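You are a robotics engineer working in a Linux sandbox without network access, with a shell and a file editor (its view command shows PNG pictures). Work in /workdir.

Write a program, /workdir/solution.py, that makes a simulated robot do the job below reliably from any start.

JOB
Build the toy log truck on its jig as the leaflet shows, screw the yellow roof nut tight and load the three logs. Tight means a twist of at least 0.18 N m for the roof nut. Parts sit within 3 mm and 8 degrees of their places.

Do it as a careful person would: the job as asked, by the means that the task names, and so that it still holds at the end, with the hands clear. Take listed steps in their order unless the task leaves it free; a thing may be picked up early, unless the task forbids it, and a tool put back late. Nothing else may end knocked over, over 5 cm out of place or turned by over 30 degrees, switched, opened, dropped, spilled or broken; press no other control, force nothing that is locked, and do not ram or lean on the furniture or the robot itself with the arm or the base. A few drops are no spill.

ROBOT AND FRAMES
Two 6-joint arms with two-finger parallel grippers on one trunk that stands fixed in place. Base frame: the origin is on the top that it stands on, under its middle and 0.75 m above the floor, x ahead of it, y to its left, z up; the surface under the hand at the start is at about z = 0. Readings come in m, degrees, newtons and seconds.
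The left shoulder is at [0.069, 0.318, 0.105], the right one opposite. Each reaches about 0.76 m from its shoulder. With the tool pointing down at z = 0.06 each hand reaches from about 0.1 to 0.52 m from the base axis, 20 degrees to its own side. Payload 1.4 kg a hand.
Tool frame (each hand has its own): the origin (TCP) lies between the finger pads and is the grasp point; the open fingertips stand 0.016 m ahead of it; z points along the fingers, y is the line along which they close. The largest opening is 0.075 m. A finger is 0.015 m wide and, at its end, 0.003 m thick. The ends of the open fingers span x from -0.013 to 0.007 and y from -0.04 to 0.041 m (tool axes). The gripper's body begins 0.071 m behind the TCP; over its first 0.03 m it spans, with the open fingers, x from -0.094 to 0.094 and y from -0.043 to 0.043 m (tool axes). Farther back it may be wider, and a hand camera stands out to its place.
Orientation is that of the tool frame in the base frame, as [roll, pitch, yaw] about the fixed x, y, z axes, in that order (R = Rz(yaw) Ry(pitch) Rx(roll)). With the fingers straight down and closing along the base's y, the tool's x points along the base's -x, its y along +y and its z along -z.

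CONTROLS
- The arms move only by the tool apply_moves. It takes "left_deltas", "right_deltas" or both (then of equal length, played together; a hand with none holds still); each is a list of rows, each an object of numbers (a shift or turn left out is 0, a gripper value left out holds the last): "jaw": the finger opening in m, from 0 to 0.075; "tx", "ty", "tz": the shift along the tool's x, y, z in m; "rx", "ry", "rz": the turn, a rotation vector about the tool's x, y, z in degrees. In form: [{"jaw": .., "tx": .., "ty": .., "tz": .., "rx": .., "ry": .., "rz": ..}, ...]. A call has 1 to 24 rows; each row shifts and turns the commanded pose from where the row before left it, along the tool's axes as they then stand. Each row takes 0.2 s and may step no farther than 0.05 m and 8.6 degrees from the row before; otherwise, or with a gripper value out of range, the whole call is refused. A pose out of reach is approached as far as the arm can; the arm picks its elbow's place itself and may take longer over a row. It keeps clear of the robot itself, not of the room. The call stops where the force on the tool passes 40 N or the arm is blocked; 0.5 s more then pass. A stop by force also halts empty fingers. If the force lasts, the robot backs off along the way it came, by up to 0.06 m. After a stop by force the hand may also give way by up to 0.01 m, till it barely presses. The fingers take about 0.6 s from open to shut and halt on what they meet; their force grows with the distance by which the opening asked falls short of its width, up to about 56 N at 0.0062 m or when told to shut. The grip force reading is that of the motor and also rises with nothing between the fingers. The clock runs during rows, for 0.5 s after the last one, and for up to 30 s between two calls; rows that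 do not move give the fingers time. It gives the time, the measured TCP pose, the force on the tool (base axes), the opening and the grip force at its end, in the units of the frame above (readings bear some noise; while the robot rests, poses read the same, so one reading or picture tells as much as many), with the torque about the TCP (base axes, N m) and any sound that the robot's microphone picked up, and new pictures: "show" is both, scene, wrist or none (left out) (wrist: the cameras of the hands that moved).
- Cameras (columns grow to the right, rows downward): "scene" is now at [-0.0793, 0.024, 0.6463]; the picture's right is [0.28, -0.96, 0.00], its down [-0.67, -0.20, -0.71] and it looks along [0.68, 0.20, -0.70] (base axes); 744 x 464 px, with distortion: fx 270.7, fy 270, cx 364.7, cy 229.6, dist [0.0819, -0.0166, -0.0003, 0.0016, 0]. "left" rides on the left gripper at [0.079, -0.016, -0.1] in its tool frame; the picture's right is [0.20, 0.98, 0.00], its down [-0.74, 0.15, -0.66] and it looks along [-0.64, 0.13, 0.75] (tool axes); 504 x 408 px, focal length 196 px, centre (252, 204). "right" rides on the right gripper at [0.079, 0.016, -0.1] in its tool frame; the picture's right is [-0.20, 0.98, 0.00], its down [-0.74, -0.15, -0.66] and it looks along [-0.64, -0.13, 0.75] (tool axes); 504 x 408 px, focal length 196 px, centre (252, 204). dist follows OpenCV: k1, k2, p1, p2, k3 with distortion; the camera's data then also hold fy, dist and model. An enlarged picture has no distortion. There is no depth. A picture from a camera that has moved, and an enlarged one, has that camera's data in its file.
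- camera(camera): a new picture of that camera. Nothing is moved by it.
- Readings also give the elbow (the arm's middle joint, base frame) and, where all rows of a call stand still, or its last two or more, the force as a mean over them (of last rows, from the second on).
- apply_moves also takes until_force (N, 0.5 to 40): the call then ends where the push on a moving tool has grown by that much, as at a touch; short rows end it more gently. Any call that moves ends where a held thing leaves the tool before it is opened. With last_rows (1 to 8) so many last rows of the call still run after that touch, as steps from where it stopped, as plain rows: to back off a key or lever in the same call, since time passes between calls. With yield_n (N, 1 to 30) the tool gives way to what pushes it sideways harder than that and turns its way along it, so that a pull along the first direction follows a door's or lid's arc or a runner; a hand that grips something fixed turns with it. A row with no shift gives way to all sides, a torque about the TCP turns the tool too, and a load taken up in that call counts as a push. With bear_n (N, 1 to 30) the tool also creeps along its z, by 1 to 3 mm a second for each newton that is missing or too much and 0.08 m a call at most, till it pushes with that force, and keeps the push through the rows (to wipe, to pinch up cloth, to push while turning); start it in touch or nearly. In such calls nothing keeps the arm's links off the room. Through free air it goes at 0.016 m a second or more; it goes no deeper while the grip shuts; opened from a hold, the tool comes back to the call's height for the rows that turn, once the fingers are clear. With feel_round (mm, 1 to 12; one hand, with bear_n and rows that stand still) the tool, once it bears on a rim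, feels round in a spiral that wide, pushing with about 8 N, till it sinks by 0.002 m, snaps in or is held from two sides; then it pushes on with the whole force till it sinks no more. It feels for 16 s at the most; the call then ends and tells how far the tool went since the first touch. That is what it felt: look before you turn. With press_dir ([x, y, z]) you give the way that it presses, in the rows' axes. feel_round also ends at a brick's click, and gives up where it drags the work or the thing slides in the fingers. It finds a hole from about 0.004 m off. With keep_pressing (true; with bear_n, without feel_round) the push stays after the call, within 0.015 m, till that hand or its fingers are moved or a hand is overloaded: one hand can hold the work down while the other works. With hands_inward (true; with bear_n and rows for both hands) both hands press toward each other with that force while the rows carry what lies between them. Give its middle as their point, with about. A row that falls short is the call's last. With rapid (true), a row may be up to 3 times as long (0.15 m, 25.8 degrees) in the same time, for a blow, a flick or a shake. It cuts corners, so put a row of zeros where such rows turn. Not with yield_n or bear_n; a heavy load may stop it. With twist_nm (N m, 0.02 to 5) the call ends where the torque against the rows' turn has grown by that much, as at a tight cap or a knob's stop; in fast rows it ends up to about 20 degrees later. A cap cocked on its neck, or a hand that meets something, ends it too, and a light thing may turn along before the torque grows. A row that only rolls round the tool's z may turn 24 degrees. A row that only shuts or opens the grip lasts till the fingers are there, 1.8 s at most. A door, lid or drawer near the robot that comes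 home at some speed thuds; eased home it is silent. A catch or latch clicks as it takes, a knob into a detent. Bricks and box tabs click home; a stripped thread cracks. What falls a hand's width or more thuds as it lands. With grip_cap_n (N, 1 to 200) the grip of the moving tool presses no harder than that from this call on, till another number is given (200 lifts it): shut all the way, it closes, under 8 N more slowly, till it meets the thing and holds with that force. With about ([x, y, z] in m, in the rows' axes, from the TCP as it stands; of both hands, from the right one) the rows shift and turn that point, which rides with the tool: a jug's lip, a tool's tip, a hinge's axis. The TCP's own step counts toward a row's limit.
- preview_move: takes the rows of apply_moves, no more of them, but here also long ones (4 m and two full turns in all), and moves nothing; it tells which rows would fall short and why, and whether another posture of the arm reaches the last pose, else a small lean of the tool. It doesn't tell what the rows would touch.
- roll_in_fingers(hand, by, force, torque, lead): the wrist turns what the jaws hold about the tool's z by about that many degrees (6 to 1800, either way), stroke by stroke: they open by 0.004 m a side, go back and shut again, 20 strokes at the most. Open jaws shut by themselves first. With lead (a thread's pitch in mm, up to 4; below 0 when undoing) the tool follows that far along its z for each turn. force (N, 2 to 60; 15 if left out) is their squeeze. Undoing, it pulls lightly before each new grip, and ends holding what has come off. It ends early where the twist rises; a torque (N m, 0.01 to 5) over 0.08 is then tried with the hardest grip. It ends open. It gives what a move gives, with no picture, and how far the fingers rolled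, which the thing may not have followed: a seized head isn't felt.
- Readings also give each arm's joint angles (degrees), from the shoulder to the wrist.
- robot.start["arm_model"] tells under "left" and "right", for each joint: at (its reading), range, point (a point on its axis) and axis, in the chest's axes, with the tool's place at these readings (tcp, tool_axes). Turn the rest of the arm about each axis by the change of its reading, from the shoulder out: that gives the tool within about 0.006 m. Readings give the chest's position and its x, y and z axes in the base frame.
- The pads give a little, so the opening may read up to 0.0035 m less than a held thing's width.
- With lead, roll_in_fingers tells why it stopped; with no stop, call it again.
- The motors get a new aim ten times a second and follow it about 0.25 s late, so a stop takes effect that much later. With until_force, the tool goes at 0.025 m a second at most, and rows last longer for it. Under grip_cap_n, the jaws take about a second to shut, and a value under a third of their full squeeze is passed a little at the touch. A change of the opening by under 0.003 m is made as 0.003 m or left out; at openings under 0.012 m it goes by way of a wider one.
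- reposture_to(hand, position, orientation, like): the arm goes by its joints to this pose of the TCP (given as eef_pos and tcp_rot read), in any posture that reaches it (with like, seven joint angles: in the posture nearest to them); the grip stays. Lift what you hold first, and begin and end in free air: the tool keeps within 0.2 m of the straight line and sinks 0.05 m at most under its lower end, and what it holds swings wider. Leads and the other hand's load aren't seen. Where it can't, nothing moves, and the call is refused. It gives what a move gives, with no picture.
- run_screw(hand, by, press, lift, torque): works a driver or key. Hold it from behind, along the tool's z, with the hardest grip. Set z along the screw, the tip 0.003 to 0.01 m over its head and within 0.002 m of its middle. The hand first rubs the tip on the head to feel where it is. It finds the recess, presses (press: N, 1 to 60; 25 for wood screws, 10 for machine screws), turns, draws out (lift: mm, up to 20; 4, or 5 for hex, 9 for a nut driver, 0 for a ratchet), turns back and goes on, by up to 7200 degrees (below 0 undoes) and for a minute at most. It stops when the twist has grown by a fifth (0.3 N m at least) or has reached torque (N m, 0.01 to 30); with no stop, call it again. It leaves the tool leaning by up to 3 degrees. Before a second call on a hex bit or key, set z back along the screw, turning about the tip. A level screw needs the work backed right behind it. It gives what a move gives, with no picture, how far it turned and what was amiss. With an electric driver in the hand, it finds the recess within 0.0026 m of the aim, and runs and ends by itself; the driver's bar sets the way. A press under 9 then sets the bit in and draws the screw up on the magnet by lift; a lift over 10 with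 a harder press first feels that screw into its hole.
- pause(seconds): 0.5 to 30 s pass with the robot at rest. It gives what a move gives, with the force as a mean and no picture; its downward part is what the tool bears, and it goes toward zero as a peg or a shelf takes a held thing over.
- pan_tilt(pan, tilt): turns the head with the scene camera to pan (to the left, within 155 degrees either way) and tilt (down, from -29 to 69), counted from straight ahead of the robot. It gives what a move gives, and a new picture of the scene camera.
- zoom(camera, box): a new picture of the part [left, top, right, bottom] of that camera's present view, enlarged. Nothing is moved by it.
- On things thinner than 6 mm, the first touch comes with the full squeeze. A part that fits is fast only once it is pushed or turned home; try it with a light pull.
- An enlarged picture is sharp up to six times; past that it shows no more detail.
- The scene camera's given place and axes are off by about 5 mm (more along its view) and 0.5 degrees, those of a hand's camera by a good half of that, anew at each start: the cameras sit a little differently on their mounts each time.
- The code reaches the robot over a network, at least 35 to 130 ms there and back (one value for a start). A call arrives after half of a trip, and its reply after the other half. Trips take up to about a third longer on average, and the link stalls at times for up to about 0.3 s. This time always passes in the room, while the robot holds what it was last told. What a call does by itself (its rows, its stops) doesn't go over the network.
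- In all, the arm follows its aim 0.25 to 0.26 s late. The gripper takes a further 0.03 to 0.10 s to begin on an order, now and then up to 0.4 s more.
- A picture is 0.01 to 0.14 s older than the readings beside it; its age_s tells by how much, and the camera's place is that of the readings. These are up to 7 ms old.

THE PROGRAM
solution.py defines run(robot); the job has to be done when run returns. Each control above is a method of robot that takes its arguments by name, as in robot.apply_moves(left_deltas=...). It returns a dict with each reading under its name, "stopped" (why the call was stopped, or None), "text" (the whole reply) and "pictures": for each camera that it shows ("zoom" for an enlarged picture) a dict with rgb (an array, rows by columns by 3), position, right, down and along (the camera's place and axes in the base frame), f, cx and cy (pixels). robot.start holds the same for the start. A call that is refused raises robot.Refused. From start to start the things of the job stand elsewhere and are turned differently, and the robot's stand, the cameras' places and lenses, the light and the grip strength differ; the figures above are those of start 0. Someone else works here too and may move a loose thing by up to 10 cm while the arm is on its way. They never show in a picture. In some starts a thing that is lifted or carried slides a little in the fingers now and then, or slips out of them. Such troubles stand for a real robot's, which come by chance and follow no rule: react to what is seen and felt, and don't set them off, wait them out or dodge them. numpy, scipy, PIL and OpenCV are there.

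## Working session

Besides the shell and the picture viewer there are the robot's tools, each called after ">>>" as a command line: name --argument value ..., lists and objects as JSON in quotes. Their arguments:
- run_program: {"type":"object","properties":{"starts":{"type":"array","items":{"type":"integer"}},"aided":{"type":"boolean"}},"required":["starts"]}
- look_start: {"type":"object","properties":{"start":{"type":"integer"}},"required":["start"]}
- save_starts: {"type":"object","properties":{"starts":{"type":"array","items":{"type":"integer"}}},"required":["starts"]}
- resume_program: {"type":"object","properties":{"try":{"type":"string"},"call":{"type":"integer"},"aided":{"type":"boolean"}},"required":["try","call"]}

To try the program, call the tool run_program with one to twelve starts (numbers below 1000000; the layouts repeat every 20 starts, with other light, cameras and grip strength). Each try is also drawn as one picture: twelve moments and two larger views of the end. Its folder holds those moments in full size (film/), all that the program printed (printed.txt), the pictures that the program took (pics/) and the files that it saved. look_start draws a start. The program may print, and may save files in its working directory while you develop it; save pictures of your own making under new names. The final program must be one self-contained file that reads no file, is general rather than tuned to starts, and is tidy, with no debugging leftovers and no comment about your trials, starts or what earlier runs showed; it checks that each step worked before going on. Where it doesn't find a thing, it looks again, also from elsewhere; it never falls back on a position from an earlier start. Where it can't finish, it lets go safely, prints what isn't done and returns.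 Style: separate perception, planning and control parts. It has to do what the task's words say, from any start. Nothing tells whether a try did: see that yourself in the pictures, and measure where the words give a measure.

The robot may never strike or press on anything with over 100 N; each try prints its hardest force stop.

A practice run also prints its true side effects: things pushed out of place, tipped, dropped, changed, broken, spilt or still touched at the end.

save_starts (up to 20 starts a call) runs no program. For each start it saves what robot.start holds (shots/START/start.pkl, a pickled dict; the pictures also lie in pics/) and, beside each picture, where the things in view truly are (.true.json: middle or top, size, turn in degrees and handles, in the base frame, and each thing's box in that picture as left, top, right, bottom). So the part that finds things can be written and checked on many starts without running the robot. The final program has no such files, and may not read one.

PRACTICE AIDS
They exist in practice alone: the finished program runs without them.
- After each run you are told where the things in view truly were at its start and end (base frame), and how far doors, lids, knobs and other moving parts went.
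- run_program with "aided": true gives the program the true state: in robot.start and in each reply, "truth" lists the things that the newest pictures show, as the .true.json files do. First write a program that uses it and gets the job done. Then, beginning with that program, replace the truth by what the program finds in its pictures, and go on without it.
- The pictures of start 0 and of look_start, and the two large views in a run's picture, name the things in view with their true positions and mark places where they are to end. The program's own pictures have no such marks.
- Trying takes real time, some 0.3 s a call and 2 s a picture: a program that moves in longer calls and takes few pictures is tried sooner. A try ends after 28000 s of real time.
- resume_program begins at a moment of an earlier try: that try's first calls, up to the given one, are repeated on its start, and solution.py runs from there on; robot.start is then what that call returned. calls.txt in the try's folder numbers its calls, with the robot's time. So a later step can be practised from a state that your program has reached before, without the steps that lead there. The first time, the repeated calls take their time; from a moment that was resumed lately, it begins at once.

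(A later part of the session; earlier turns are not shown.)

```bash
cd /workdir; cat src/k_job.py
```

```text
# ======================================================================================================
# Control: the job
# ======================================================================================================

KINDS = (CHASSIS, RACK, CAB, DECK, WHEELS, HOOD, ROOF, NUT, STACK, STAKE, LOG)
LOOKOUTS = ((75, 0.33), (-45, 0.38), (5, 0.34))
HOVER, ENTRY, PRESS = 3 * MM, 7 * MM, 4 * MM
SWAYS = np.array([1.5, 2.0, 2.5, 3.0]) * MM
NUDGED = spread((0.4, 0.4, 0.02), (0.02, 0.02, 0.2))
SNUG, TIGHT = 0.12, 0.32
MOST_MISHAPS = 8


class Builder:
    def __init__(self, robot):
        self.bench = Bench(robot.start)
        self.belief, self.hand = self.bench.belief, self.bench.hand
        self.eyes, self.planner, self.arm = Eyes(robot, self.bench), Planner(self.bench), Arm(robot, self.bench)
        self.seated, self.grasp = {}, None

    # ---- Getting about and finding things ----

    def travel(self, pose):
        self.arm.follow(self.planner.route(pose))

    def back_off(self, height):
        self.arm.follow(self.planner.way_up(height))

    def go_to_lookout(self, azimuth, reach, height=0.21, lean=20):
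        place = self.bench.kinematics.base * (1, 1, 0) + rotation(Z * azimuth * DEG) @ (reach, 0, height)
        self.travel(frame(place, tool_axes(azimuth * DEG, lean * DEG)))

    def get_to_know_the_bench(self):
        eyes = self.eyes
        for lookout in LOOKOUTS:
            self.go_to_lookout(*lookout)
            if self.bench.one(MAT) is None:
                if not eyes.find_mat():
                    continue
                eyes.find_leaflet()
            eyes.survey(KINDS)
            eyes.look("left", landmarks=9)
        if self.bench.one(CHASSIS) is None:
            raise Mishap("the chassis is not to be seen")
        self.go_to_lookout(0, 0.25, 0.185, 10)
        eyes.look("left", landmarks=9)
        for opening in (0.025, 0.075):
            self.arm.jaw(opening)
            eyes.calibrate_mount()

    def keep_track(self):
        """Forgets loose things that no longer show in their places, and looks for all that is missing."""
        bench = self.bench
        for kind in KINDS[1:]:
            for thing in bench.loose(kind):
                if thing.missed:
                    bench.forget(thing)
        if any(len(bench.all(kind)) < kind.count for kind in KINDS):
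            self.eyes.survey(KINDS)

    def find(self, kind):
        """A loose thing of a kind; it is searched for if none is known."""
        bench, eyes = self.bench, self.eyes
        self.keep_track()
        for lookout in LOOKOUTS:
            if not bench.loose(kind):
                self.go_to_lookout(*lookout)
                eyes.survey([kind])
            if not bench.loose(kind):
                eyes.adopt([eyes.picture("left")], "left", kind, 0.5)
        if not bench.loose(kind):
            raise Mishap(f"no loose {kind.name} is to be seen")
        return min(bench.loose(kind), key=lambda thing: np.linalg.norm(thing.middle() - bench.kinematics.base))

    # ---- Taking ----

    def watch_loose(self, thing, *framings):
        """Measures a loose thing from close by, and forgets it if it is gone."""
        fits = [self.eyes.look("left", points, [thing])[thing] for points in framings]
        if max(fit.support for fit in fits) < CONFIRMED:
            self.bench.forget(thing)
            raise Mishap(f"the {thing.kind.name} is no longer where it was")

    def take(self, thing, grasp):
        arm, hand = self.arm, self.hand
        planned, tool = thing.world(), thing.world() @ grasp.tool

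        def above(height):
            return self.within_reach(raised(thing.kind.twin(thing.world(), planned) @ grasp.tool, height))

        arm.jaw(grasp.opening(TAKING_ROOM))
        self.travel(above(LIFT))
        self.watch_loose(thing, None, thing.surroundings())
        length, angle = distance(above(0), tool)
        if length > 10 * MM or angle > 10 * DEG:
            raise Mishap(f"the {thing.kind.name} lies otherwise than it seemed")
        arm.settle(above(LIFT), 2 * MM)
        for height, points in ((11 * MM, None), (0, thing.surroundings())):
            if arm.lower(above(height), 15 * MM, 5 * MM) > 5 * MM:
                raise Mishap(f"the fingers met something on their way to the {thing.kind.name}")
            self.watch_loose(thing, points)
        arm.settle(above(0), MM, 2)
        held = inverse(hand.pose) @ thing.kind.twin(thing.world(), planned)
        self.grip(thing, grasp)
        point = transform(held, grasp.point)
        square_up = rotation_between(held[:3, :3] @ grasp.tool[:3, 1], Y)
        held = frame(point * (1, 0, 1), square_up) @ frame(-point) @ held
        lever = carry(held[:3, 3] - point)
        self.belief.reset(thing, held, hand, lever @ spread((0.6, 0.3, 0.6), (0.6, 1.2, 0.6)) @ lever.T)
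        thing.supports, self.grasp = {}, grasp
        arm.follow([self.within_reach(raised(hand.pose, height)) for height in (LIFT / 2, LIFT)])
        self.watch_held(thing)
        self.check_hold(thing)

    def within_reach(self, pose, pivot=None):
        return self.planner.leaned(pose, pose[:3, 3] if pivot is None else pivot, 2 * DEG)

    def grips(self, grasp):
        return -4.5 * MM < self.bench.opening - grasp.width < 2.5 * MM

    def grip(self, thing, grasp):
        self.arm.jaw(0)
        if not self.grips(grasp):
            raise Mishap(f"the fingers did not close on the {thing.kind.name}")

    def watch_held(self, thing, base=None, spot=None):
        """Measures the held thing, and with it the part that it goes onto."""
        if not self.grips(self.grasp):
            raise Mishap(f"the {thing.kind.name} slipped")
        watched = [thing] if base is None else [base, thing]
        self.eyes.look("left", None, watched)
        if spot is not None:
            self.eyes.look("left", corners(spot, 0.022), watched, 2)
            self.eyes.look("scene", corners(spot, 0.05), watched, 3)

    def check_hold(self, thing):
        """Has the way planned anew if the thing no longer lies between the pads as was planned."""
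        length, angle = distance(self.grasp.slid(thing).tool, self.grasp.tool)
        if length > 5 * MM or angle > 7 * DEG:
            self.grasp = self.grasp.slid(thing)
            raise Mishap(f"the {thing.kind.name} slid in the fingers")

    # ---- Leaving ----

    def hand_over(self, thing, seat, transfer, height):
        """The hand pose that has the held thing at a height above its seat."""
        goal = raised(thing.kind.twin(self.bench.seat_pose(seat), transfer.hand @ thing.pose), height)
        return self.within_reach(goal @ inverse(thing.pose), goal[:3, 3])

    def off_seat(self, thing, seat, point=None):
        """The step from a seat to where a thing is, in the axes of the seat's base, about its middle or another point."""
        local = frame(thing.shape.middle if point is None else point)
        step = difference(thing.world() @ local, thing.kind.twin(self.bench.seat_pose(seat), thing.world()) @ local)
        return (step.reshape(2, 3) @ self.bench.one(seat.base).world()[:3, :3]).ravel()

    def height_over(self, thing, seat):
        return self.off_seat(thing, seat, np.multiply(seat.lead, MM))[2]

    def watch_seat(self, thing, seat, height):
        self.belief.loosen(self.bench.one(CHASSIS), NUDGED)
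        self.belief.shake(self.hand, 0.12 * DEG)
        self.watch_held(thing, self.bench.one(seat.base), self.bench.seat_pose(seat)[:3, 3] + Z * (height + 8 * MM))

    def line_up(self, thing, seat, transfer, height):
        for _ in range(4):
            self.check_hold(thing)
            self.arm.settle(self.hand_over(thing, seat, transfer, height), tries=2)
            self.watch_seat(thing, seat, height)
            miss = difference(self.hand_over(thing, seat, transfer, height), self.hand.pose)
            if np.linalg.norm(miss[:2]) < MM and np.linalg.norm(miss[3:]) < DEG:
                break

    def pass_gate(self, thing, seat, transfer, gate):
        """Lines the thing up just above a height where it must enter, and eases it in."""
        for attempt, sway in enumerate(SWAYS):
            self.line_up(thing, seat, transfer, gate + HOVER)
            self.arm.wiggle(self.hand_over(thing, seat, transfer, gate - ENTRY - attempt * 1.5 * MM), sway)
            self.watch_seat(thing, seat, gate - ENTRY)
            if self.height_over(thing, seat) < gate - 4.2 * MM:
                return
            self.arm.follow([raised(self.hand.pose, gate + HOVER - self.off_seat(thing, seat)[2])])
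        raise Mishap(f"the {seat.name} does not go in")

    def slide_down(self, thing, seat, transfer, height, tolerance):
        """Lowers a thing that has entered, looking now and then; where it is held up it is wiggled."""
        sways, sway = iter(SWAYS), 0
        while (remaining := self.height_over(thing, seat) - height) > tolerance:
            stage = height + max(remaining - 25 * MM, 0)
            goal = self.hand_over(thing, seat, transfer, stage or -PRESS)
            if sway:
                self.check_hold(thing)
                self.arm.wiggle(goal, sway)
            else:
                self.arm.lower(goal, 13 * MM, 2 * PRESS)
            self.watch_seat(thing, seat, stage)
            held_up = self.height_over(thing, seat) - stage > tolerance
            sway = next(sways, None) if held_up else 0
            if sway is None:
                raise Mishap(f"the {seat.name} sticks on its way down")

    def part_with(self, thing, parent):
        """From now on the held thing is taken to rest on another, or on the bench if that is None."""
        pose = thing.world() if parent is None else inverse(parent.world()) @ thing.world()
        self.belief.reset(thing, pose, parent, spread(1, 1))
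        thing.supports, self.grasp = {}, None

    def open_fingers(self, room=LEAVING_ROOM):
        self.arm.jaw(round(min(self.bench.opening + MM + 2 * room, 0.075), 3))

    def let_go(self):
        self.arm.ease(self.hand.pose)
        self.open_fingers()
        self.back_off(35 * MM)

    def put_on_seat(self, thing, seat, transfer):
        gates = [gate * MM for gate in seat.gates]
        self.travel(self.hand_over(thing, seat, transfer, gates[0] + 10 * MM))
        self.watch_seat(thing, seat, gates[0] + 10 * MM)
        if seat.screwed:
            return self.start_thread(thing, seat, transfer, gates[0])
        for gate in gates:
            if gate < gates[0]:
                self.slide_down(thing, seat, transfer, gate + HOVER + 2 * MM, 4 * MM)
            self.pass_gate(thing, seat, transfer, gate)
        self.slide_down(thing, seat, transfer, seat.drop * MM, 2.5 * MM if seat.drop else 1.3 * MM)
        self.part_with(thing, self.bench.one(CHASSIS))
        self.let_go()

    def put_on_mat(self, thing, transfer):
        def above(height):
            goal = raised(thing.kind.twin(transfer.destination, transfer.hand @ thing.pose), height)
            return self.within_reach(goal @ inverse(thing.pose))

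        self.travel(above(LIFT))
        for height, stride, give in ((10 * MM, 10 * MM, 4 * MM), (-1.5 * MM, 3 * MM, 2 * MM)):
            self.eyes.look("left", None, [thing])
            self.arm.lower(above(height), stride, give)
        self.part_with(thing, None)
        self.let_go()
        self.bench.forget(thing)

    def check_seat(self, thing, seat, height=0.0):
        """Makes sure that a thing that was let go sits in its place; if so it is taken to be level there."""
        chassis = self.bench.one(CHASSIS)
        nominal = inverse(chassis.world()) @ raised(thing.kind.twin(self.bench.seat_pose(seat), thing.world()), height)
        self.belief.loosen(chassis, NUDGED)
        self.belief.reset(thing, nominal, chassis, spread(1.2, 1.2))
        views = (("left", None), ("left", thing.surroundings()), ("scene", thing.surroundings()))
        support = max(self.eyes.look(camera, points, [thing])[thing].support for camera, points in views)
        miss = self.off_seat(thing, seat) - np.r_[Z * height, 0, 0, 0]
        if support < CONFIRMED or np.linalg.norm(miss[:3]) > 2.8 * MM or np.linalg.norm(miss[3:]) > 6 * DEG:
            self.belief.reset(thing, thing.world(), None, spread(2, 2))
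            thing.missed = int(support < CONFIRMED)
            raise Mishap(f"the {seat.name} does not sit in its place")
        step = difference(thing.pose, nominal) * (1, 1, 0, 0, 0, 1)
        self.belief.reset(thing, nudged(nominal, step), chassis, spread((0.4, 0.4, 0.2), (0.2, 0.2, 0.4)))

    # ---- The nut ----

    def start_thread(self, nut, seat, transfer, gate):
        """Sets the nut on the post's tip and screws it on from there."""
        self.line_up(nut, seat, transfer, gate + HOVER)
        self.arm.lower(self.hand_over(nut, seat, transfer, gate - PRESS), 3 * MM, PRESS)
        self.watch_seat(nut, seat, gate)
        height = self.height_over(nut, seat)
        if height > gate + 1.5 * MM or np.linalg.norm(self.off_seat(nut, seat)[:2]) > 4 * MM:
            raise Mishap(f"the {seat.name} is not on the post")
        self.part_with(nut, self.bench.one(CHASSIS))
        self.belief.reset(nut, raised(seat.pose, height), nut.parent, spread((0.2, 0.2, 0.6), 0.2))
        self.screw_down(nut, seat, transfer)

    def return_to_nut(self, nut, seat):
        """Takes hold of a nut that is already on the thread, and screws it on from there."""
        grip = self.planner.grip_in_place(nut, seat)
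        self.arm.jaw(grip.grasp.opening(4.5 * MM))
        self.travel(self.within_reach(raised(self.hand_at_nut(nut, grip), 25 * MM)))
        self.watch_nut(nut)
        self.arm.lower(self.hand_at_nut(nut, grip), 15 * MM, 5 * MM)
        self.arm.settle(self.hand_at_nut(nut, grip))
        self.grip(nut, grip.grasp)
        self.screw_down(nut, seat, grip)

    def hand_at_nut(self, nut, grip, angle=0.0):
        return turned_about(shifted(grip.hand, nut.world()[:3, 3] - grip.destination[:3, 3]), nut.middle(), Z * angle)

    def watch_nut(self, nut):
        self.belief.loosen(self.bench.one(CHASSIS), NUDGED)
        self.belief.loosen(nut, spread((0, 0, 0.5), 0))
        self.belief.shake(self.hand, 0.12 * DEG)
        for camera in ("left", "scene"):
            self.eyes.look(camera, corners(nut.middle(), 0.045), [nut], 3)

    def turn_round_nut(self, nut, grip, goal, stride, sink=0.0, **options):
        """Turns the hand about the post to an angle: the angle that it gets to."""
        def angle():
            return difference(self.hand.pose, self.hand_at_nut(nut, grip))[5]

        angles = np.linspace(angle(), goal, int(abs(goal - angle()) / stride) + 2)[1:]
        self.arm.follow([raised(self.hand_at_nut(nut, grip, angle), -sink) for angle in angles], smooth=False, **options)
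        return angle()

    def screw_down(self, nut, seat, grip):
        """Turns the gripped nut stroke by stroke till it is snug on the roof, and then tightens it."""
        arm, snug, lobe = self.arm, False, 2 * np.pi / NUT_LOBES
        for _ in range(24):
            last, first = self.planner.stroke(self.hand_at_nut(nut, grip), nut.middle())
            if snug:
                while arm.twist() < TIGHT and angle > last + 2 * DEG:
                    self.turn_round_nut(nut, grip, angle := angle - 2 * DEG, np.inf, free=False)
                if arm.twist() >= TIGHT:
                    return self.let_go()
            else:
                stride = (8 if self.height_over(nut, seat) > 2.5 * MM else 4) * DEG
                angle = self.turn_round_nut(nut, grip, last, stride, MM, free=False, twist_nm=SNUG)
                stopped = arm.reply["stopped"]
                self.watch_nut(nut)
                snug = stopped and self.height_over(nut, seat) < 1.5 * MM
            arm.jaw(grip.grasp.opening(4.5 * MM))
            angle += (first - angle) // lobe * lobe
            self.turn_round_nut(nut, grip, angle, 8 * DEG)
            self.watch_nut(nut)
            arm.settle(self.hand_at_nut(nut, grip, angle), MM, 2)
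            self.grip(nut, grip.grasp)
        raise Mishap(f"the {seat.name} does not get tight")

    # ---- The steps ----

    def install(self, seat):
        """Brings a part to its seat, or one hop nearer."""
        thing = self.bench.one(seat.kind)
        if seat.screwed and thing and thing.parent is self.bench.one(CHASSIS):
            self.return_to_nut(thing, seat)
        else:
            thing = self.bench.held() or self.find(seat.kind)
            transfer = self.planner.transfer(thing, seat, self.grasp)
            if self.grasp is None:
                self.take(thing, transfer.grasp)
            if not transfer.direct:
                return self.put_on_mat(thing, transfer)
            self.put_on_seat(thing, seat, transfer)
        self.check_seat(thing, seat)
        self.seated[seat] = thing

    def recover(self, seat, keep_hold):
        """Gets the hand out into free air after a mishap; a part that it still holds is kept or set down on the mat."""
        bench, thing = self.bench, self.bench.held()
        if thing is not None and bench.opening < 3 * MM:
            bench.forget(thing)
            thing = self.grasp = None
        if thing is None:
            self.open_fingers()
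            return self.back_off(LIFT)
        clear = (seat.gates[0] + 10) * MM
        if np.linalg.norm(self.off_seat(thing, seat)[:2]) < 15 * MM and self.height_over(thing, seat) < clear:
            self.travel(self.hand_over(thing, seat, Transfer(self.grasp, self.hand.pose, None, True), clear))
        if not (keep_hold and self.grips(self.grasp)):
            self.put_on_mat(thing, self.planner.setting_down(thing, self.grasp))

    def complete(self, seat):
        """Tries a step till it has worked; after too many mishaps the last one is passed on."""
        for attempt in itertools.count(1):
            try:
                self.install(seat)
            except Mishap as mishap:
                print(f"{seat.name}: {mishap}")
                self.recover(seat, keep_hold=attempt % 3 and attempt < MOST_MISHAPS)
                if attempt >= MOST_MISHAPS:
                    raise
            if seat in self.seated:
                return

    def build(self, steps):
        self.get_to_know_the_bench()
        for seat in steps:
            if seat not in self.seated:
                self.complete(seat)
        self.go_to_lookout(*LOOKOUTS[0])


def run(robot):
    Builder(robot).build(leaflet_steps())
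```

```bash
cd /workdir; cat src/j_arm.py
```

```text
# ======================================================================================================
# Control: the working arm
# ======================================================================================================

class Arm:
    """Brings the true hand to poses. `aim` is the commanded pose, which the soft joints trail by droop and friction."""
    FRICTION = 0.17 * DEG

    def __init__(self, robot, bench):
        self.robot, self.bench, self.hand, self.kinematics = robot, bench, bench.hand, bench.kinematics
        self.reply, self.aim, self.droop = robot.start, tool_reading(robot.start), np.zeros(6)

    def _note(self, reply):
        self.reply, self.bench.opening = reply, reply["left_width"]
        self.bench.belief.move_hand(self.hand, tool_reading(reply))

    def _rows(self, aims, smooth):
        """Rows that pass through the aims; if `smooth`, those that one row can span are skipped."""
        def span(aim):
            length, angle = distance(aim, last)
            return max(length / 0.035, angle / (8.4 * DEG))

        rows, last = [], self.aim
        for aim, following in zip(aims, [*aims[1:], None]):
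            if smooth and following is not None and span(following) < 1:
                continue
            count = int(span(aim)) + 1
            step = difference(aim, last) / count
            for _ in range(count):
                local = step.reshape(2, 3) @ last[:3, :3]
                rows.append(dict(zip(("tx", "ty", "tz", "rx", "ry", "rz"), np.r_[local[0], local[1] / DEG].tolist())))
                last = nudged(last, step)
        return rows + [{}]

    def _play(self, joint_aims, smooth, **options):
        """Commands the joints through a series of angles. Any stop but one by a twist that was asked for is a mishap."""
        if not np.isfinite(joint_aims).all():
            raise Mishap("a pose is out of reach")
        aims = [self.kinematics.forward(joints) for joints in joint_aims]
        rows = self._rows(aims, smooth)
        for first in range(0, len(rows), 24):
            self._note(self.robot.apply_moves(left_deltas=rows[first:first + 24], **options))
            if self.reply["stopped"] or "out of reach" in self.reply["text"]:
                self.aim = tool_reading(self.reply)
                if "torque" in (self.reply["stopped"] or ""):
                    return
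                raise Mishap(f"the arm was stopped ({self.reply['stopped'] or 'out of reach'})")
        self.aim = aims[-1]

    def follow(self, poses, free=True, smooth=True, **options):
        """Moves through true hand poses in one go, learning the droop if in free air: the step still missing."""
        joints = np.array([self.hand.joints, *(self.hand.joints_for(pose) for pose in poses)])
        aims = joints[1:] + self.droop
        aims[-1] += self.FRICTION * np.tanh((joints[-1] - joints[-2]) / (0.2 * DEG))
        self._play(aims, smooth, **options)
        if free:
            trust = min(0.25 + np.abs(joints[-1] - joints[0]).max() / (30 * DEG), 0.75)
            self.droop += trust * np.clip(joints[-1] - self.hand.joints, -DEG / 2, DEG / 2)
        return difference(poses[-1], self.hand.pose)

    def settle(self, pose, tolerance=0.8 * MM, tries=3):
        """Corrects in free air until the hand is at a pose."""
        for _ in range(tries):
            length, angle = distance(pose, self.hand.pose)
            if length < tolerance and angle < 0.5 * DEG:
                break
            self.follow([pose])

    def lower(self, pose, stride, give):
        """Comes straight down onto a pose in strides, till the hand stays back by more than `give`: the lag."""
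        drop, lag = self.hand.pose[2, 3] - pose[2, 3], 0.0
        for height in np.linspace(drop, 0, max(int(drop / stride), 0) + 2)[1:]:
            lag = -self.follow([raised(pose, height)], free=False)[2]
            if lag > give:
                return lag + height
        return lag

    def wiggle(self, pose, sway):
        """Comes down onto a pose while circling and twisting a little, which eases a part over the bevel of its hole."""
        poses, start = [], difference(self.hand.pose, pose)
        for share in np.linspace(0, 1, 24)[1:]:
            phase, size = 6 * np.pi * share, sway * min(1, 6 * share, 6 * (1 - share))
            circling = np.array([np.cos(phase), np.sin(phase), 0, 0, 0, 8 * np.sin(phase * 2 / 3)])
            poses.append(nudged(pose, start * max(1 - share / 0.7, 0) + size * circling))
        self.follow(poses, free=False, smooth=False)

    def ease(self, pose):
        """Stops pressing: commands a pose at the height that the hand has."""
        self.follow([raised(pose, self.hand.pose[2, 3] - pose[2, 3])], free=False)

    def twist(self):
        """The torque with which the hand turns clockwise, seen from above."""
        return self.reply["left_moment"][2]

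    def jaw(self, opening):
        if opening == 0 or abs(opening - self.bench.opening) > 2 * MM:
            self._note(self.robot.apply_moves(left_deltas=[{"jaw": float(opening)}]))
```

```bash
cd /workdir; cat src/i_planner.py
```

```text
# ======================================================================================================
# Planning: grasps, and ways for the hand
# ======================================================================================================

LIFT = 40 * MM
TAKING_ROOM, LEAVING_ROOM = 7.5 * MM, 3.0 * MM
GRIP_DEPTHS = {2.0: 0.0, 6.0: 0.1, 9.0: 0.3, 11.0: 0.8, 12.5: 2.0}
JOINT_MARGIN = 4 * DEG


class Mishap(Exception):
    """A step did not work out."""


@dataclass(eq=False)
class Grasp:
    """The tool's pose in the frame of the thing that it holds, and the point between the pads."""
    tool: np.ndarray
    point: np.ndarray
    width: float
    cost: float

    def opening(self, room):
        return round(float(np.clip(self.width + 2 * room, 0.014, 0.075)), 3)

    def turned(self, symmetry):
        return Grasp(symmetry @ self.tool, transform(symmetry, self.point), self.width, self.cost)

    def slid(self, thing):
        """The grasp as it is now that the held thing has slid and turned between the pads."""
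        planned = inverse(self.tool)
        step = difference(thing.kind.twin(thing.pose, planned), planned) * (1, 0, 1, 0, 1, 0)
        return Grasp(inverse(nudged(planned, step)), self.point, self.width, 0.0)


@lru_cache(maxsize=None)
def grasps_of(kind):
    grasps, angles = [], np.arange(0, 360, 10 if len(kind.symmetries) >= ROUND else 3) * DEG
    for grip, sign, (depth, cost) in itertools.product(kind.grips, (-1, 1), GRIP_DEPTHS.items()):
        closing, point = sign * grip.closing, np.multiply(grip.point, MM)
        ways = [rotation(closing * angle) @ np.roll(closing, 1) for angle in angles]
        for along in ways if grip.along is None else [grip.along]:
            axes = np.column_stack([cross(closing, along), closing, along])
            tool = frame(point + axes @ (grip.inset, 0, -depth) * MM, axes)
            grasps.append(Grasp(tool, point, grip.width * MM, grip.cost + cost))
    return grasps


@lru_cache(maxsize=None)
def fits_between_pads(kind, grasp):
    return gap(hand_shape(round(grasp.width + 1.5 * MM, 4)), grasp.tool, [(kind.shape, np.eye(4))], MM) > 0


class Station:
    """A pose at which a thing is taken or left, with the cost of each grasp there in each of the thing's symmetries.

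    The costs begin as lower bounds, and take in collisions and sight only as the search comes to them.
    """

    def __init__(self, bench, thing, grasps, pose, room=TAKING_ROOM, lift=LIFT, most_lean=75 * DEG):
        self.bench, self.thing, self.grasps, self.pose, self.room, self.lift = bench, thing, grasps, pose, room, lift
        tools = pose @ np.array(thing.kind.symmetries) @ np.array([grasp.tool for grasp in self.grasps])[:, None]
        lean = np.arccos(np.clip(-tools[..., 2, 2], -1, 1))
        possible = lean < most_lean
        tools, hand = tools[possible], hand_shape(self.grasps[0].opening(room))
        outermost = hand.points[ConvexHull(hand.points).vertices]
        floor = (tools[:, 2, :3] @ outermost.T).min(1) + tools[:, 2, 3] - bench.level(pose[:3, 3])
        joints, lifted = (bench.hand.joints_for(raised(tools, height)) for height in (0, 0.75 * lift))
        margin = np.minimum(bench.kinematics.margin(joints), bench.kinematics.margin(lifted))
        costs = ((lean[possible] / 0.6) ** 2 + (joints[:, 5] / 3) ** 2
                 + np.maximum(1.5 - margin / (10 * DEG), 0) + np.maximum(1 - floor / (3 * MM), 0))
        self.costs = np.full(lean.shape, np.inf, np.float32)
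        self.costs[possible] = np.where((margin > JOINT_MARGIN) & (floor > 0), costs, np.inf)
        self.costs += np.float32([[grasp.cost / 2] for grasp in self.grasps])
        self.checked = np.zeros(lean.shape, bool)
        self.least, self.doubt = self.costs.min(1), 0.0

    def best(self, index):
        return self.grasps[index].turned(self.thing.kind.symmetries[self.costs[index].argmin()])

    def confirm(self, index):
        """Whether a grasp's least cost was final. If not it is worked out, and the hope for the others sinks a little."""
        entry = index, self.costs[index].argmin()
        if self.checked[entry]:
            return True
        self.checked[entry] = True
        if fits_between_pads(self.thing.kind, self.grasps[index]):
            self.costs[entry] += self.surroundings_cost(self.best(index)) - self.doubt
        else:
            self.costs[index] = np.inf
        if np.isfinite(self.costs[entry]):
            self.doubt += 0.015
            self.costs[~self.checked] += 0.015
        self.least = self.costs.min(1)
        return False

    def surroundings_cost(self, grasp):
        """What a grasp loses by passing close to other things, and by their hiding the thing from the hand camera."""
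        bench, shape, hand = self.bench, self.thing.shape, hand_shape(grasp.opening(self.room))
        tool, bodies, room = self.pose @ grasp.tool, bench.obstacles(self.thing), 8 * MM
        for height in np.linspace(0, self.lift, 3 + int(self.lift / 0.04)):
            pose = raised(tool, height)
            room = gap(hand, pose, bodies + bench.own_limbs(pose), room)
            if room < 1.2 * MM or gap(hand, pose, [(shape, self.pose), *bench.ground()], MM) < 0:
                return np.inf
        points, eye = transform(self.pose, shape.probes[::3]), transform(tool, bench.mount[:3, 3])
        hidden = np.any([other.hides(transform(inverse(pose), points), transform(inverse(pose), eye))
                         for other, pose in bodies], 0)
        return (1 - room / (8 * MM)) * 2 + hidden.mean() * 2


class InHand:
    """Stands for the station of a thing that is already held, by the first of the grasps."""

    def __init__(self, grasps):
        self.grasps, self.least = grasps, np.r_[0, np.full(len(grasps) - 1, np.inf)]

    def best(self, index):
        return self.grasps[index]

    def confirm(self, _):
        return True


@dataclass
class Transfer:
    """How a thing is taken, and the hand's pose where it is left: on its seat, or on the mat to be taken anew."""
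    grasp: Grasp
    hand: np.ndarray
    destination: np.ndarray
    direct: bool

    @classmethod
    def of(cls, take, leave, index, direct):
        return cls(take.best(index), leave.pose @ leave.best(index).tool, leave.pose, direct)


def cheapest_chain(start, layers, goal):
    """The cheapest hops from start to goal through one (leave, take, cost) of each layer: (take, leave, grasp index)."""
    while True:
        holding, choices = goal.least, []
        for layer in reversed(layers):
            onward = np.array([take.least for _, take, _ in layer]) + holding
            totals = np.array([leave.least + cost for leave, _, cost in layer]) + onward.min(1)[:, None]
            choices.insert(0, (totals.argmin(0), onward.argmin(1)))
            holding = totals.min(0)
        take, index, hops = start, (start.least + holding).argmin(), []
        if not np.isfinite(start.least[index] + holding[index]):
            return None
        for layer, (stop_for, grasp_after) in zip(layers, choices):
            hops.append((take, layer[stop_for[index]][0], index))
            take, index = layer[stop_for[index]][1], grasp_after[stop_for[index]]
        hops.append((take, goal, index))
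        if all([station.confirm(index) for take, leave, index in hops for station in (take, leave)]):
            return hops


class Planner:
    def __init__(self, bench):
        self.bench, self.kinematics = bench, bench.kinematics

    def seat_station(self, thing, seat, grasps):
        return Station(self.bench, thing, grasps, raised(self.bench.seat_pose(seat), seat.drop * MM), LEAVING_ROOM,
                       (seat.gates[0] - seat.drop + 10) * MM, (15 if seat.screwed else 75) * DEG)

    def transfer(self, thing, seat, held_by=None):
        """The next hop that brings a thing to its seat, by way of up to two stops on the mat if need be."""
        grasps = ([held_by] if held_by else []) + grasps_of(thing.kind)
        start = InHand(grasps) if held_by else Station(self.bench, thing, grasps, thing.world())
        goal = self.seat_station(thing, seat, grasps)
        hops = cheapest_chain(start, [], goal)
        if hops is None:
            stops = self.stops(thing, grasps)
            hops = stops and (cheapest_chain(start, [stops], goal) or cheapest_chain(start, [stops, stops], goal))
        if not hops:
            raise Mishap(f"no way is found to bring the {seat.name} from where it is to its place")
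        return Transfer.of(*hops[0], direct=len(hops) == 1)

    def grip_in_place(self, thing, seat):
        """How the hand can hold a thing that is on its seat."""
        station = self.seat_station(thing, seat, grasps_of(thing.kind))
        hops = cheapest_chain(station, [], station)
        if hops is None:
            raise Mishap(f"the {seat.name} cannot be gripped in its place")
        return Transfer.of(*hops[0], direct=True)

    def setting_down(self, thing, grasp):
        """A way to be rid of a held thing at a free spot: in a steady rest if there is one, else as it hangs."""
        stops = self.stops(thing, [grasp])
        hops = stops and cheapest_chain(InHand([grasp]), [stops], InHand([grasp]))
        if hops:
            return Transfer.of(*hops[0], direct=False)
        spot, hand = self.free_spot(thing), self.bench.hand.pose
        hand = shifted(hand, np.r_[spot[:2] - thing.middle()[:2], spot[2] - self.lowest(hand)])
        return Transfer(grasp, hand, hand @ thing.pose, False)

    def free_spot(self, thing):
        """The place on the mat with the most room round it, within easy reach."""
        bench = self.bench
        x, y = (np.arange(-size / 2 + 50, size / 2 - 49, 20) * MM for size in MAT_SIZE)
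        spots = transform(bench.one(MAT).pose, [(*spot, MAT_TOP * MM) for spot in itertools.product(x, y)])
        points = np.vstack([transform(pose, shape.probes[::5]) for shape, pose in bench.obstacles(thing)])
        room = np.linalg.norm(spots[:, None, :2] - points[:, :2], axis=2).min(1)
        reach = np.linalg.norm((spots - self.kinematics.base)[:, :2], axis=1)
        return spots[np.argmax(np.minimum(room, thing.shape.radius + 0.09) - 0.5 * np.maximum(np.abs(reach - 0.32) - 0.04, 0))]

    def stops(self, thing, grasps):
        """(leave, take, cost) for each steady way to put a thing down at a free spot."""
        bench, shape, spot, stops = self.bench, thing.shape, self.free_spot(thing), []
        for rest in (rest for rest in thing.kind.rests if rest.period or rest.forgives):
            for yaw in np.arange(0, max(rest.period, 1), 30) * DEG:
                pose = rest.pose(0, 0, spot[2], yaw)
                pose = shifted(pose, (spot - transform(pose, shape.middle)) * (1, 1, 0))
                if gap(shape, pose, bench.obstacles(thing)) < 12 * MM:
                    continue
                take = Station(bench, thing, grasps, pose)
                stops.append((take, take, 0.0))
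                for way in np.arange(0, 360, 90 if rest.period else 30) * DEG if rest.forgives else ():
                    leaning = nudged(pose, np.r_[0, 0, 0, rotation(Z * (yaw + way)) @ X * rest.forgives * DEG])
                    leaning = raised(leaning, spot[2] - transform(leaning, shape.points)[:, 2].min())
                    stops.append((Station(bench, thing, grasps, leaning), take, 1.0))
        return stops

    def reachable(self, poses, margin=DEG):
        return self.kinematics.margin(self.bench.hand.joints_for(np.asarray(poses))) > margin

    def leaned(self, pose, pivot, margin):
        """The pose with the fingers leaning outward, about a point, as far as the joints need to keep a margin."""
        axis = cross(unit((pose[:3, 3] - self.kinematics.base) * (1, 1, 0)), Z)
        poses = np.array([turned_about(pose, pivot, axis * lean * DEG) for lean in (*range(9), *range(9, 60, 3))])
        return poses[np.argmax(self.reachable(poses, margin))]

    def lifted(self, pose, height):
        """The pose at a height, unless it is higher already."""
        pose = raised(pose, max(height - pose[2, 3], 0))
        return self.leaned(pose, pose[:3, 3], JOINT_MARGIN)

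    def line(self, start, end):
        step = difference(end, start)
        count = int(np.linalg.norm(step[:3]) / 0.012 + np.linalg.norm(step[3:]) / (6 * DEG)) + 1
        return [nudged(start, step * share) for share in np.arange(1, count + 1) / count]

    def swing(self, start, end):
        """Poses along which all joints turn evenly."""
        first, last = self.kinematics.inverse(start), self.kinematics.inverse(end)
        count = int(np.abs(last - first) @ (0.35, 0.3, 0.3, 0.1, 0.1, 0.12) / 0.014) + 1
        return [self.kinematics.forward(first + (last - first) * share) for share in np.arange(1, count + 1) / count]

    def room(self, pose, limit):
        """The room round the hand and what it holds."""
        bench, held = self.bench, self.bench.held()
        bodies = bench.obstacles(held) + bench.own_limbs(pose) + bench.ground()
        limit = gap(hand_shape(round(bench.opening, 3)), pose, bodies, limit)
        return limit if held is None else gap(held.shape, pose @ held.pose, bodies, limit)

    def lowest(self, pose):
        """The height of the lowest point of the hand and what it holds."""
        held = self.bench.held()
        bodies = [(hand_shape(0.075), pose)] + ([] if held is None else [(held.shape, pose @ held.pose)])
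        return min(transform(body_pose, shape.points)[:, 2].min() for shape, body_pose in bodies)

    def stroke(self, pose, point):
        """How far the hand can turn from a pose about the upright through a point: (clockwise, anticlockwise)."""
        limits = []
        for way in (-1, 1):
            angles = way * np.arange(0, 120, 4) * DEG
            poses = np.array([turned_about(raised(pose, 2 * MM), point, Z * angle) for angle in angles])
            limits.append(angles[max(np.cumprod(self.reachable(poses, JOINT_MARGIN)).sum() - 1, 0)])
        return limits

    def way_up(self, rise):
        start = self.bench.hand.pose
        return [self.lifted(start, start[2, 3] + height) for height in np.linspace(0, rise, 5)[1:]]

    def route(self, goal):
        """Poses that lead the hand to a goal: up, across and down. It crosses above things that it may not know of."""
        start = self.bench.hand.pose
        step = difference(goal, start)
        if np.linalg.norm(step[:2]) < 10 * MM and np.linalg.norm(step[3:]) < 12 * DEG:
            return self.line(start, goal)
        unknown = 0.085 if self.bench.one(CHASSIS) else 0.15
        first_room, last_room = (self.room(pose, 0.012) - 1.5 * MM for pose in (start, goal))
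        for wanted, height in itertools.product((0.018, 0.009), np.arange(0.1, 0.32, 0.015)):
            first, last = self.lifted(start, height), self.lifted(goal, height)
            up, down = self.line(start, first), self.line(last, goal)
            if min(self.lowest(first), self.lowest(last)) > unknown and self.reachable([first, last, *down]).all():
                across = self.swing(first, last)
                needs = [(pose, wanted) for pose in across] + [(pose, first_room) for pose in up]
                if all(self.room(pose, need) >= need for pose, need in needs + [(pose, last_room) for pose in down]):
                    return up + across + down
        raise Mishap("the hand has no free way")
```

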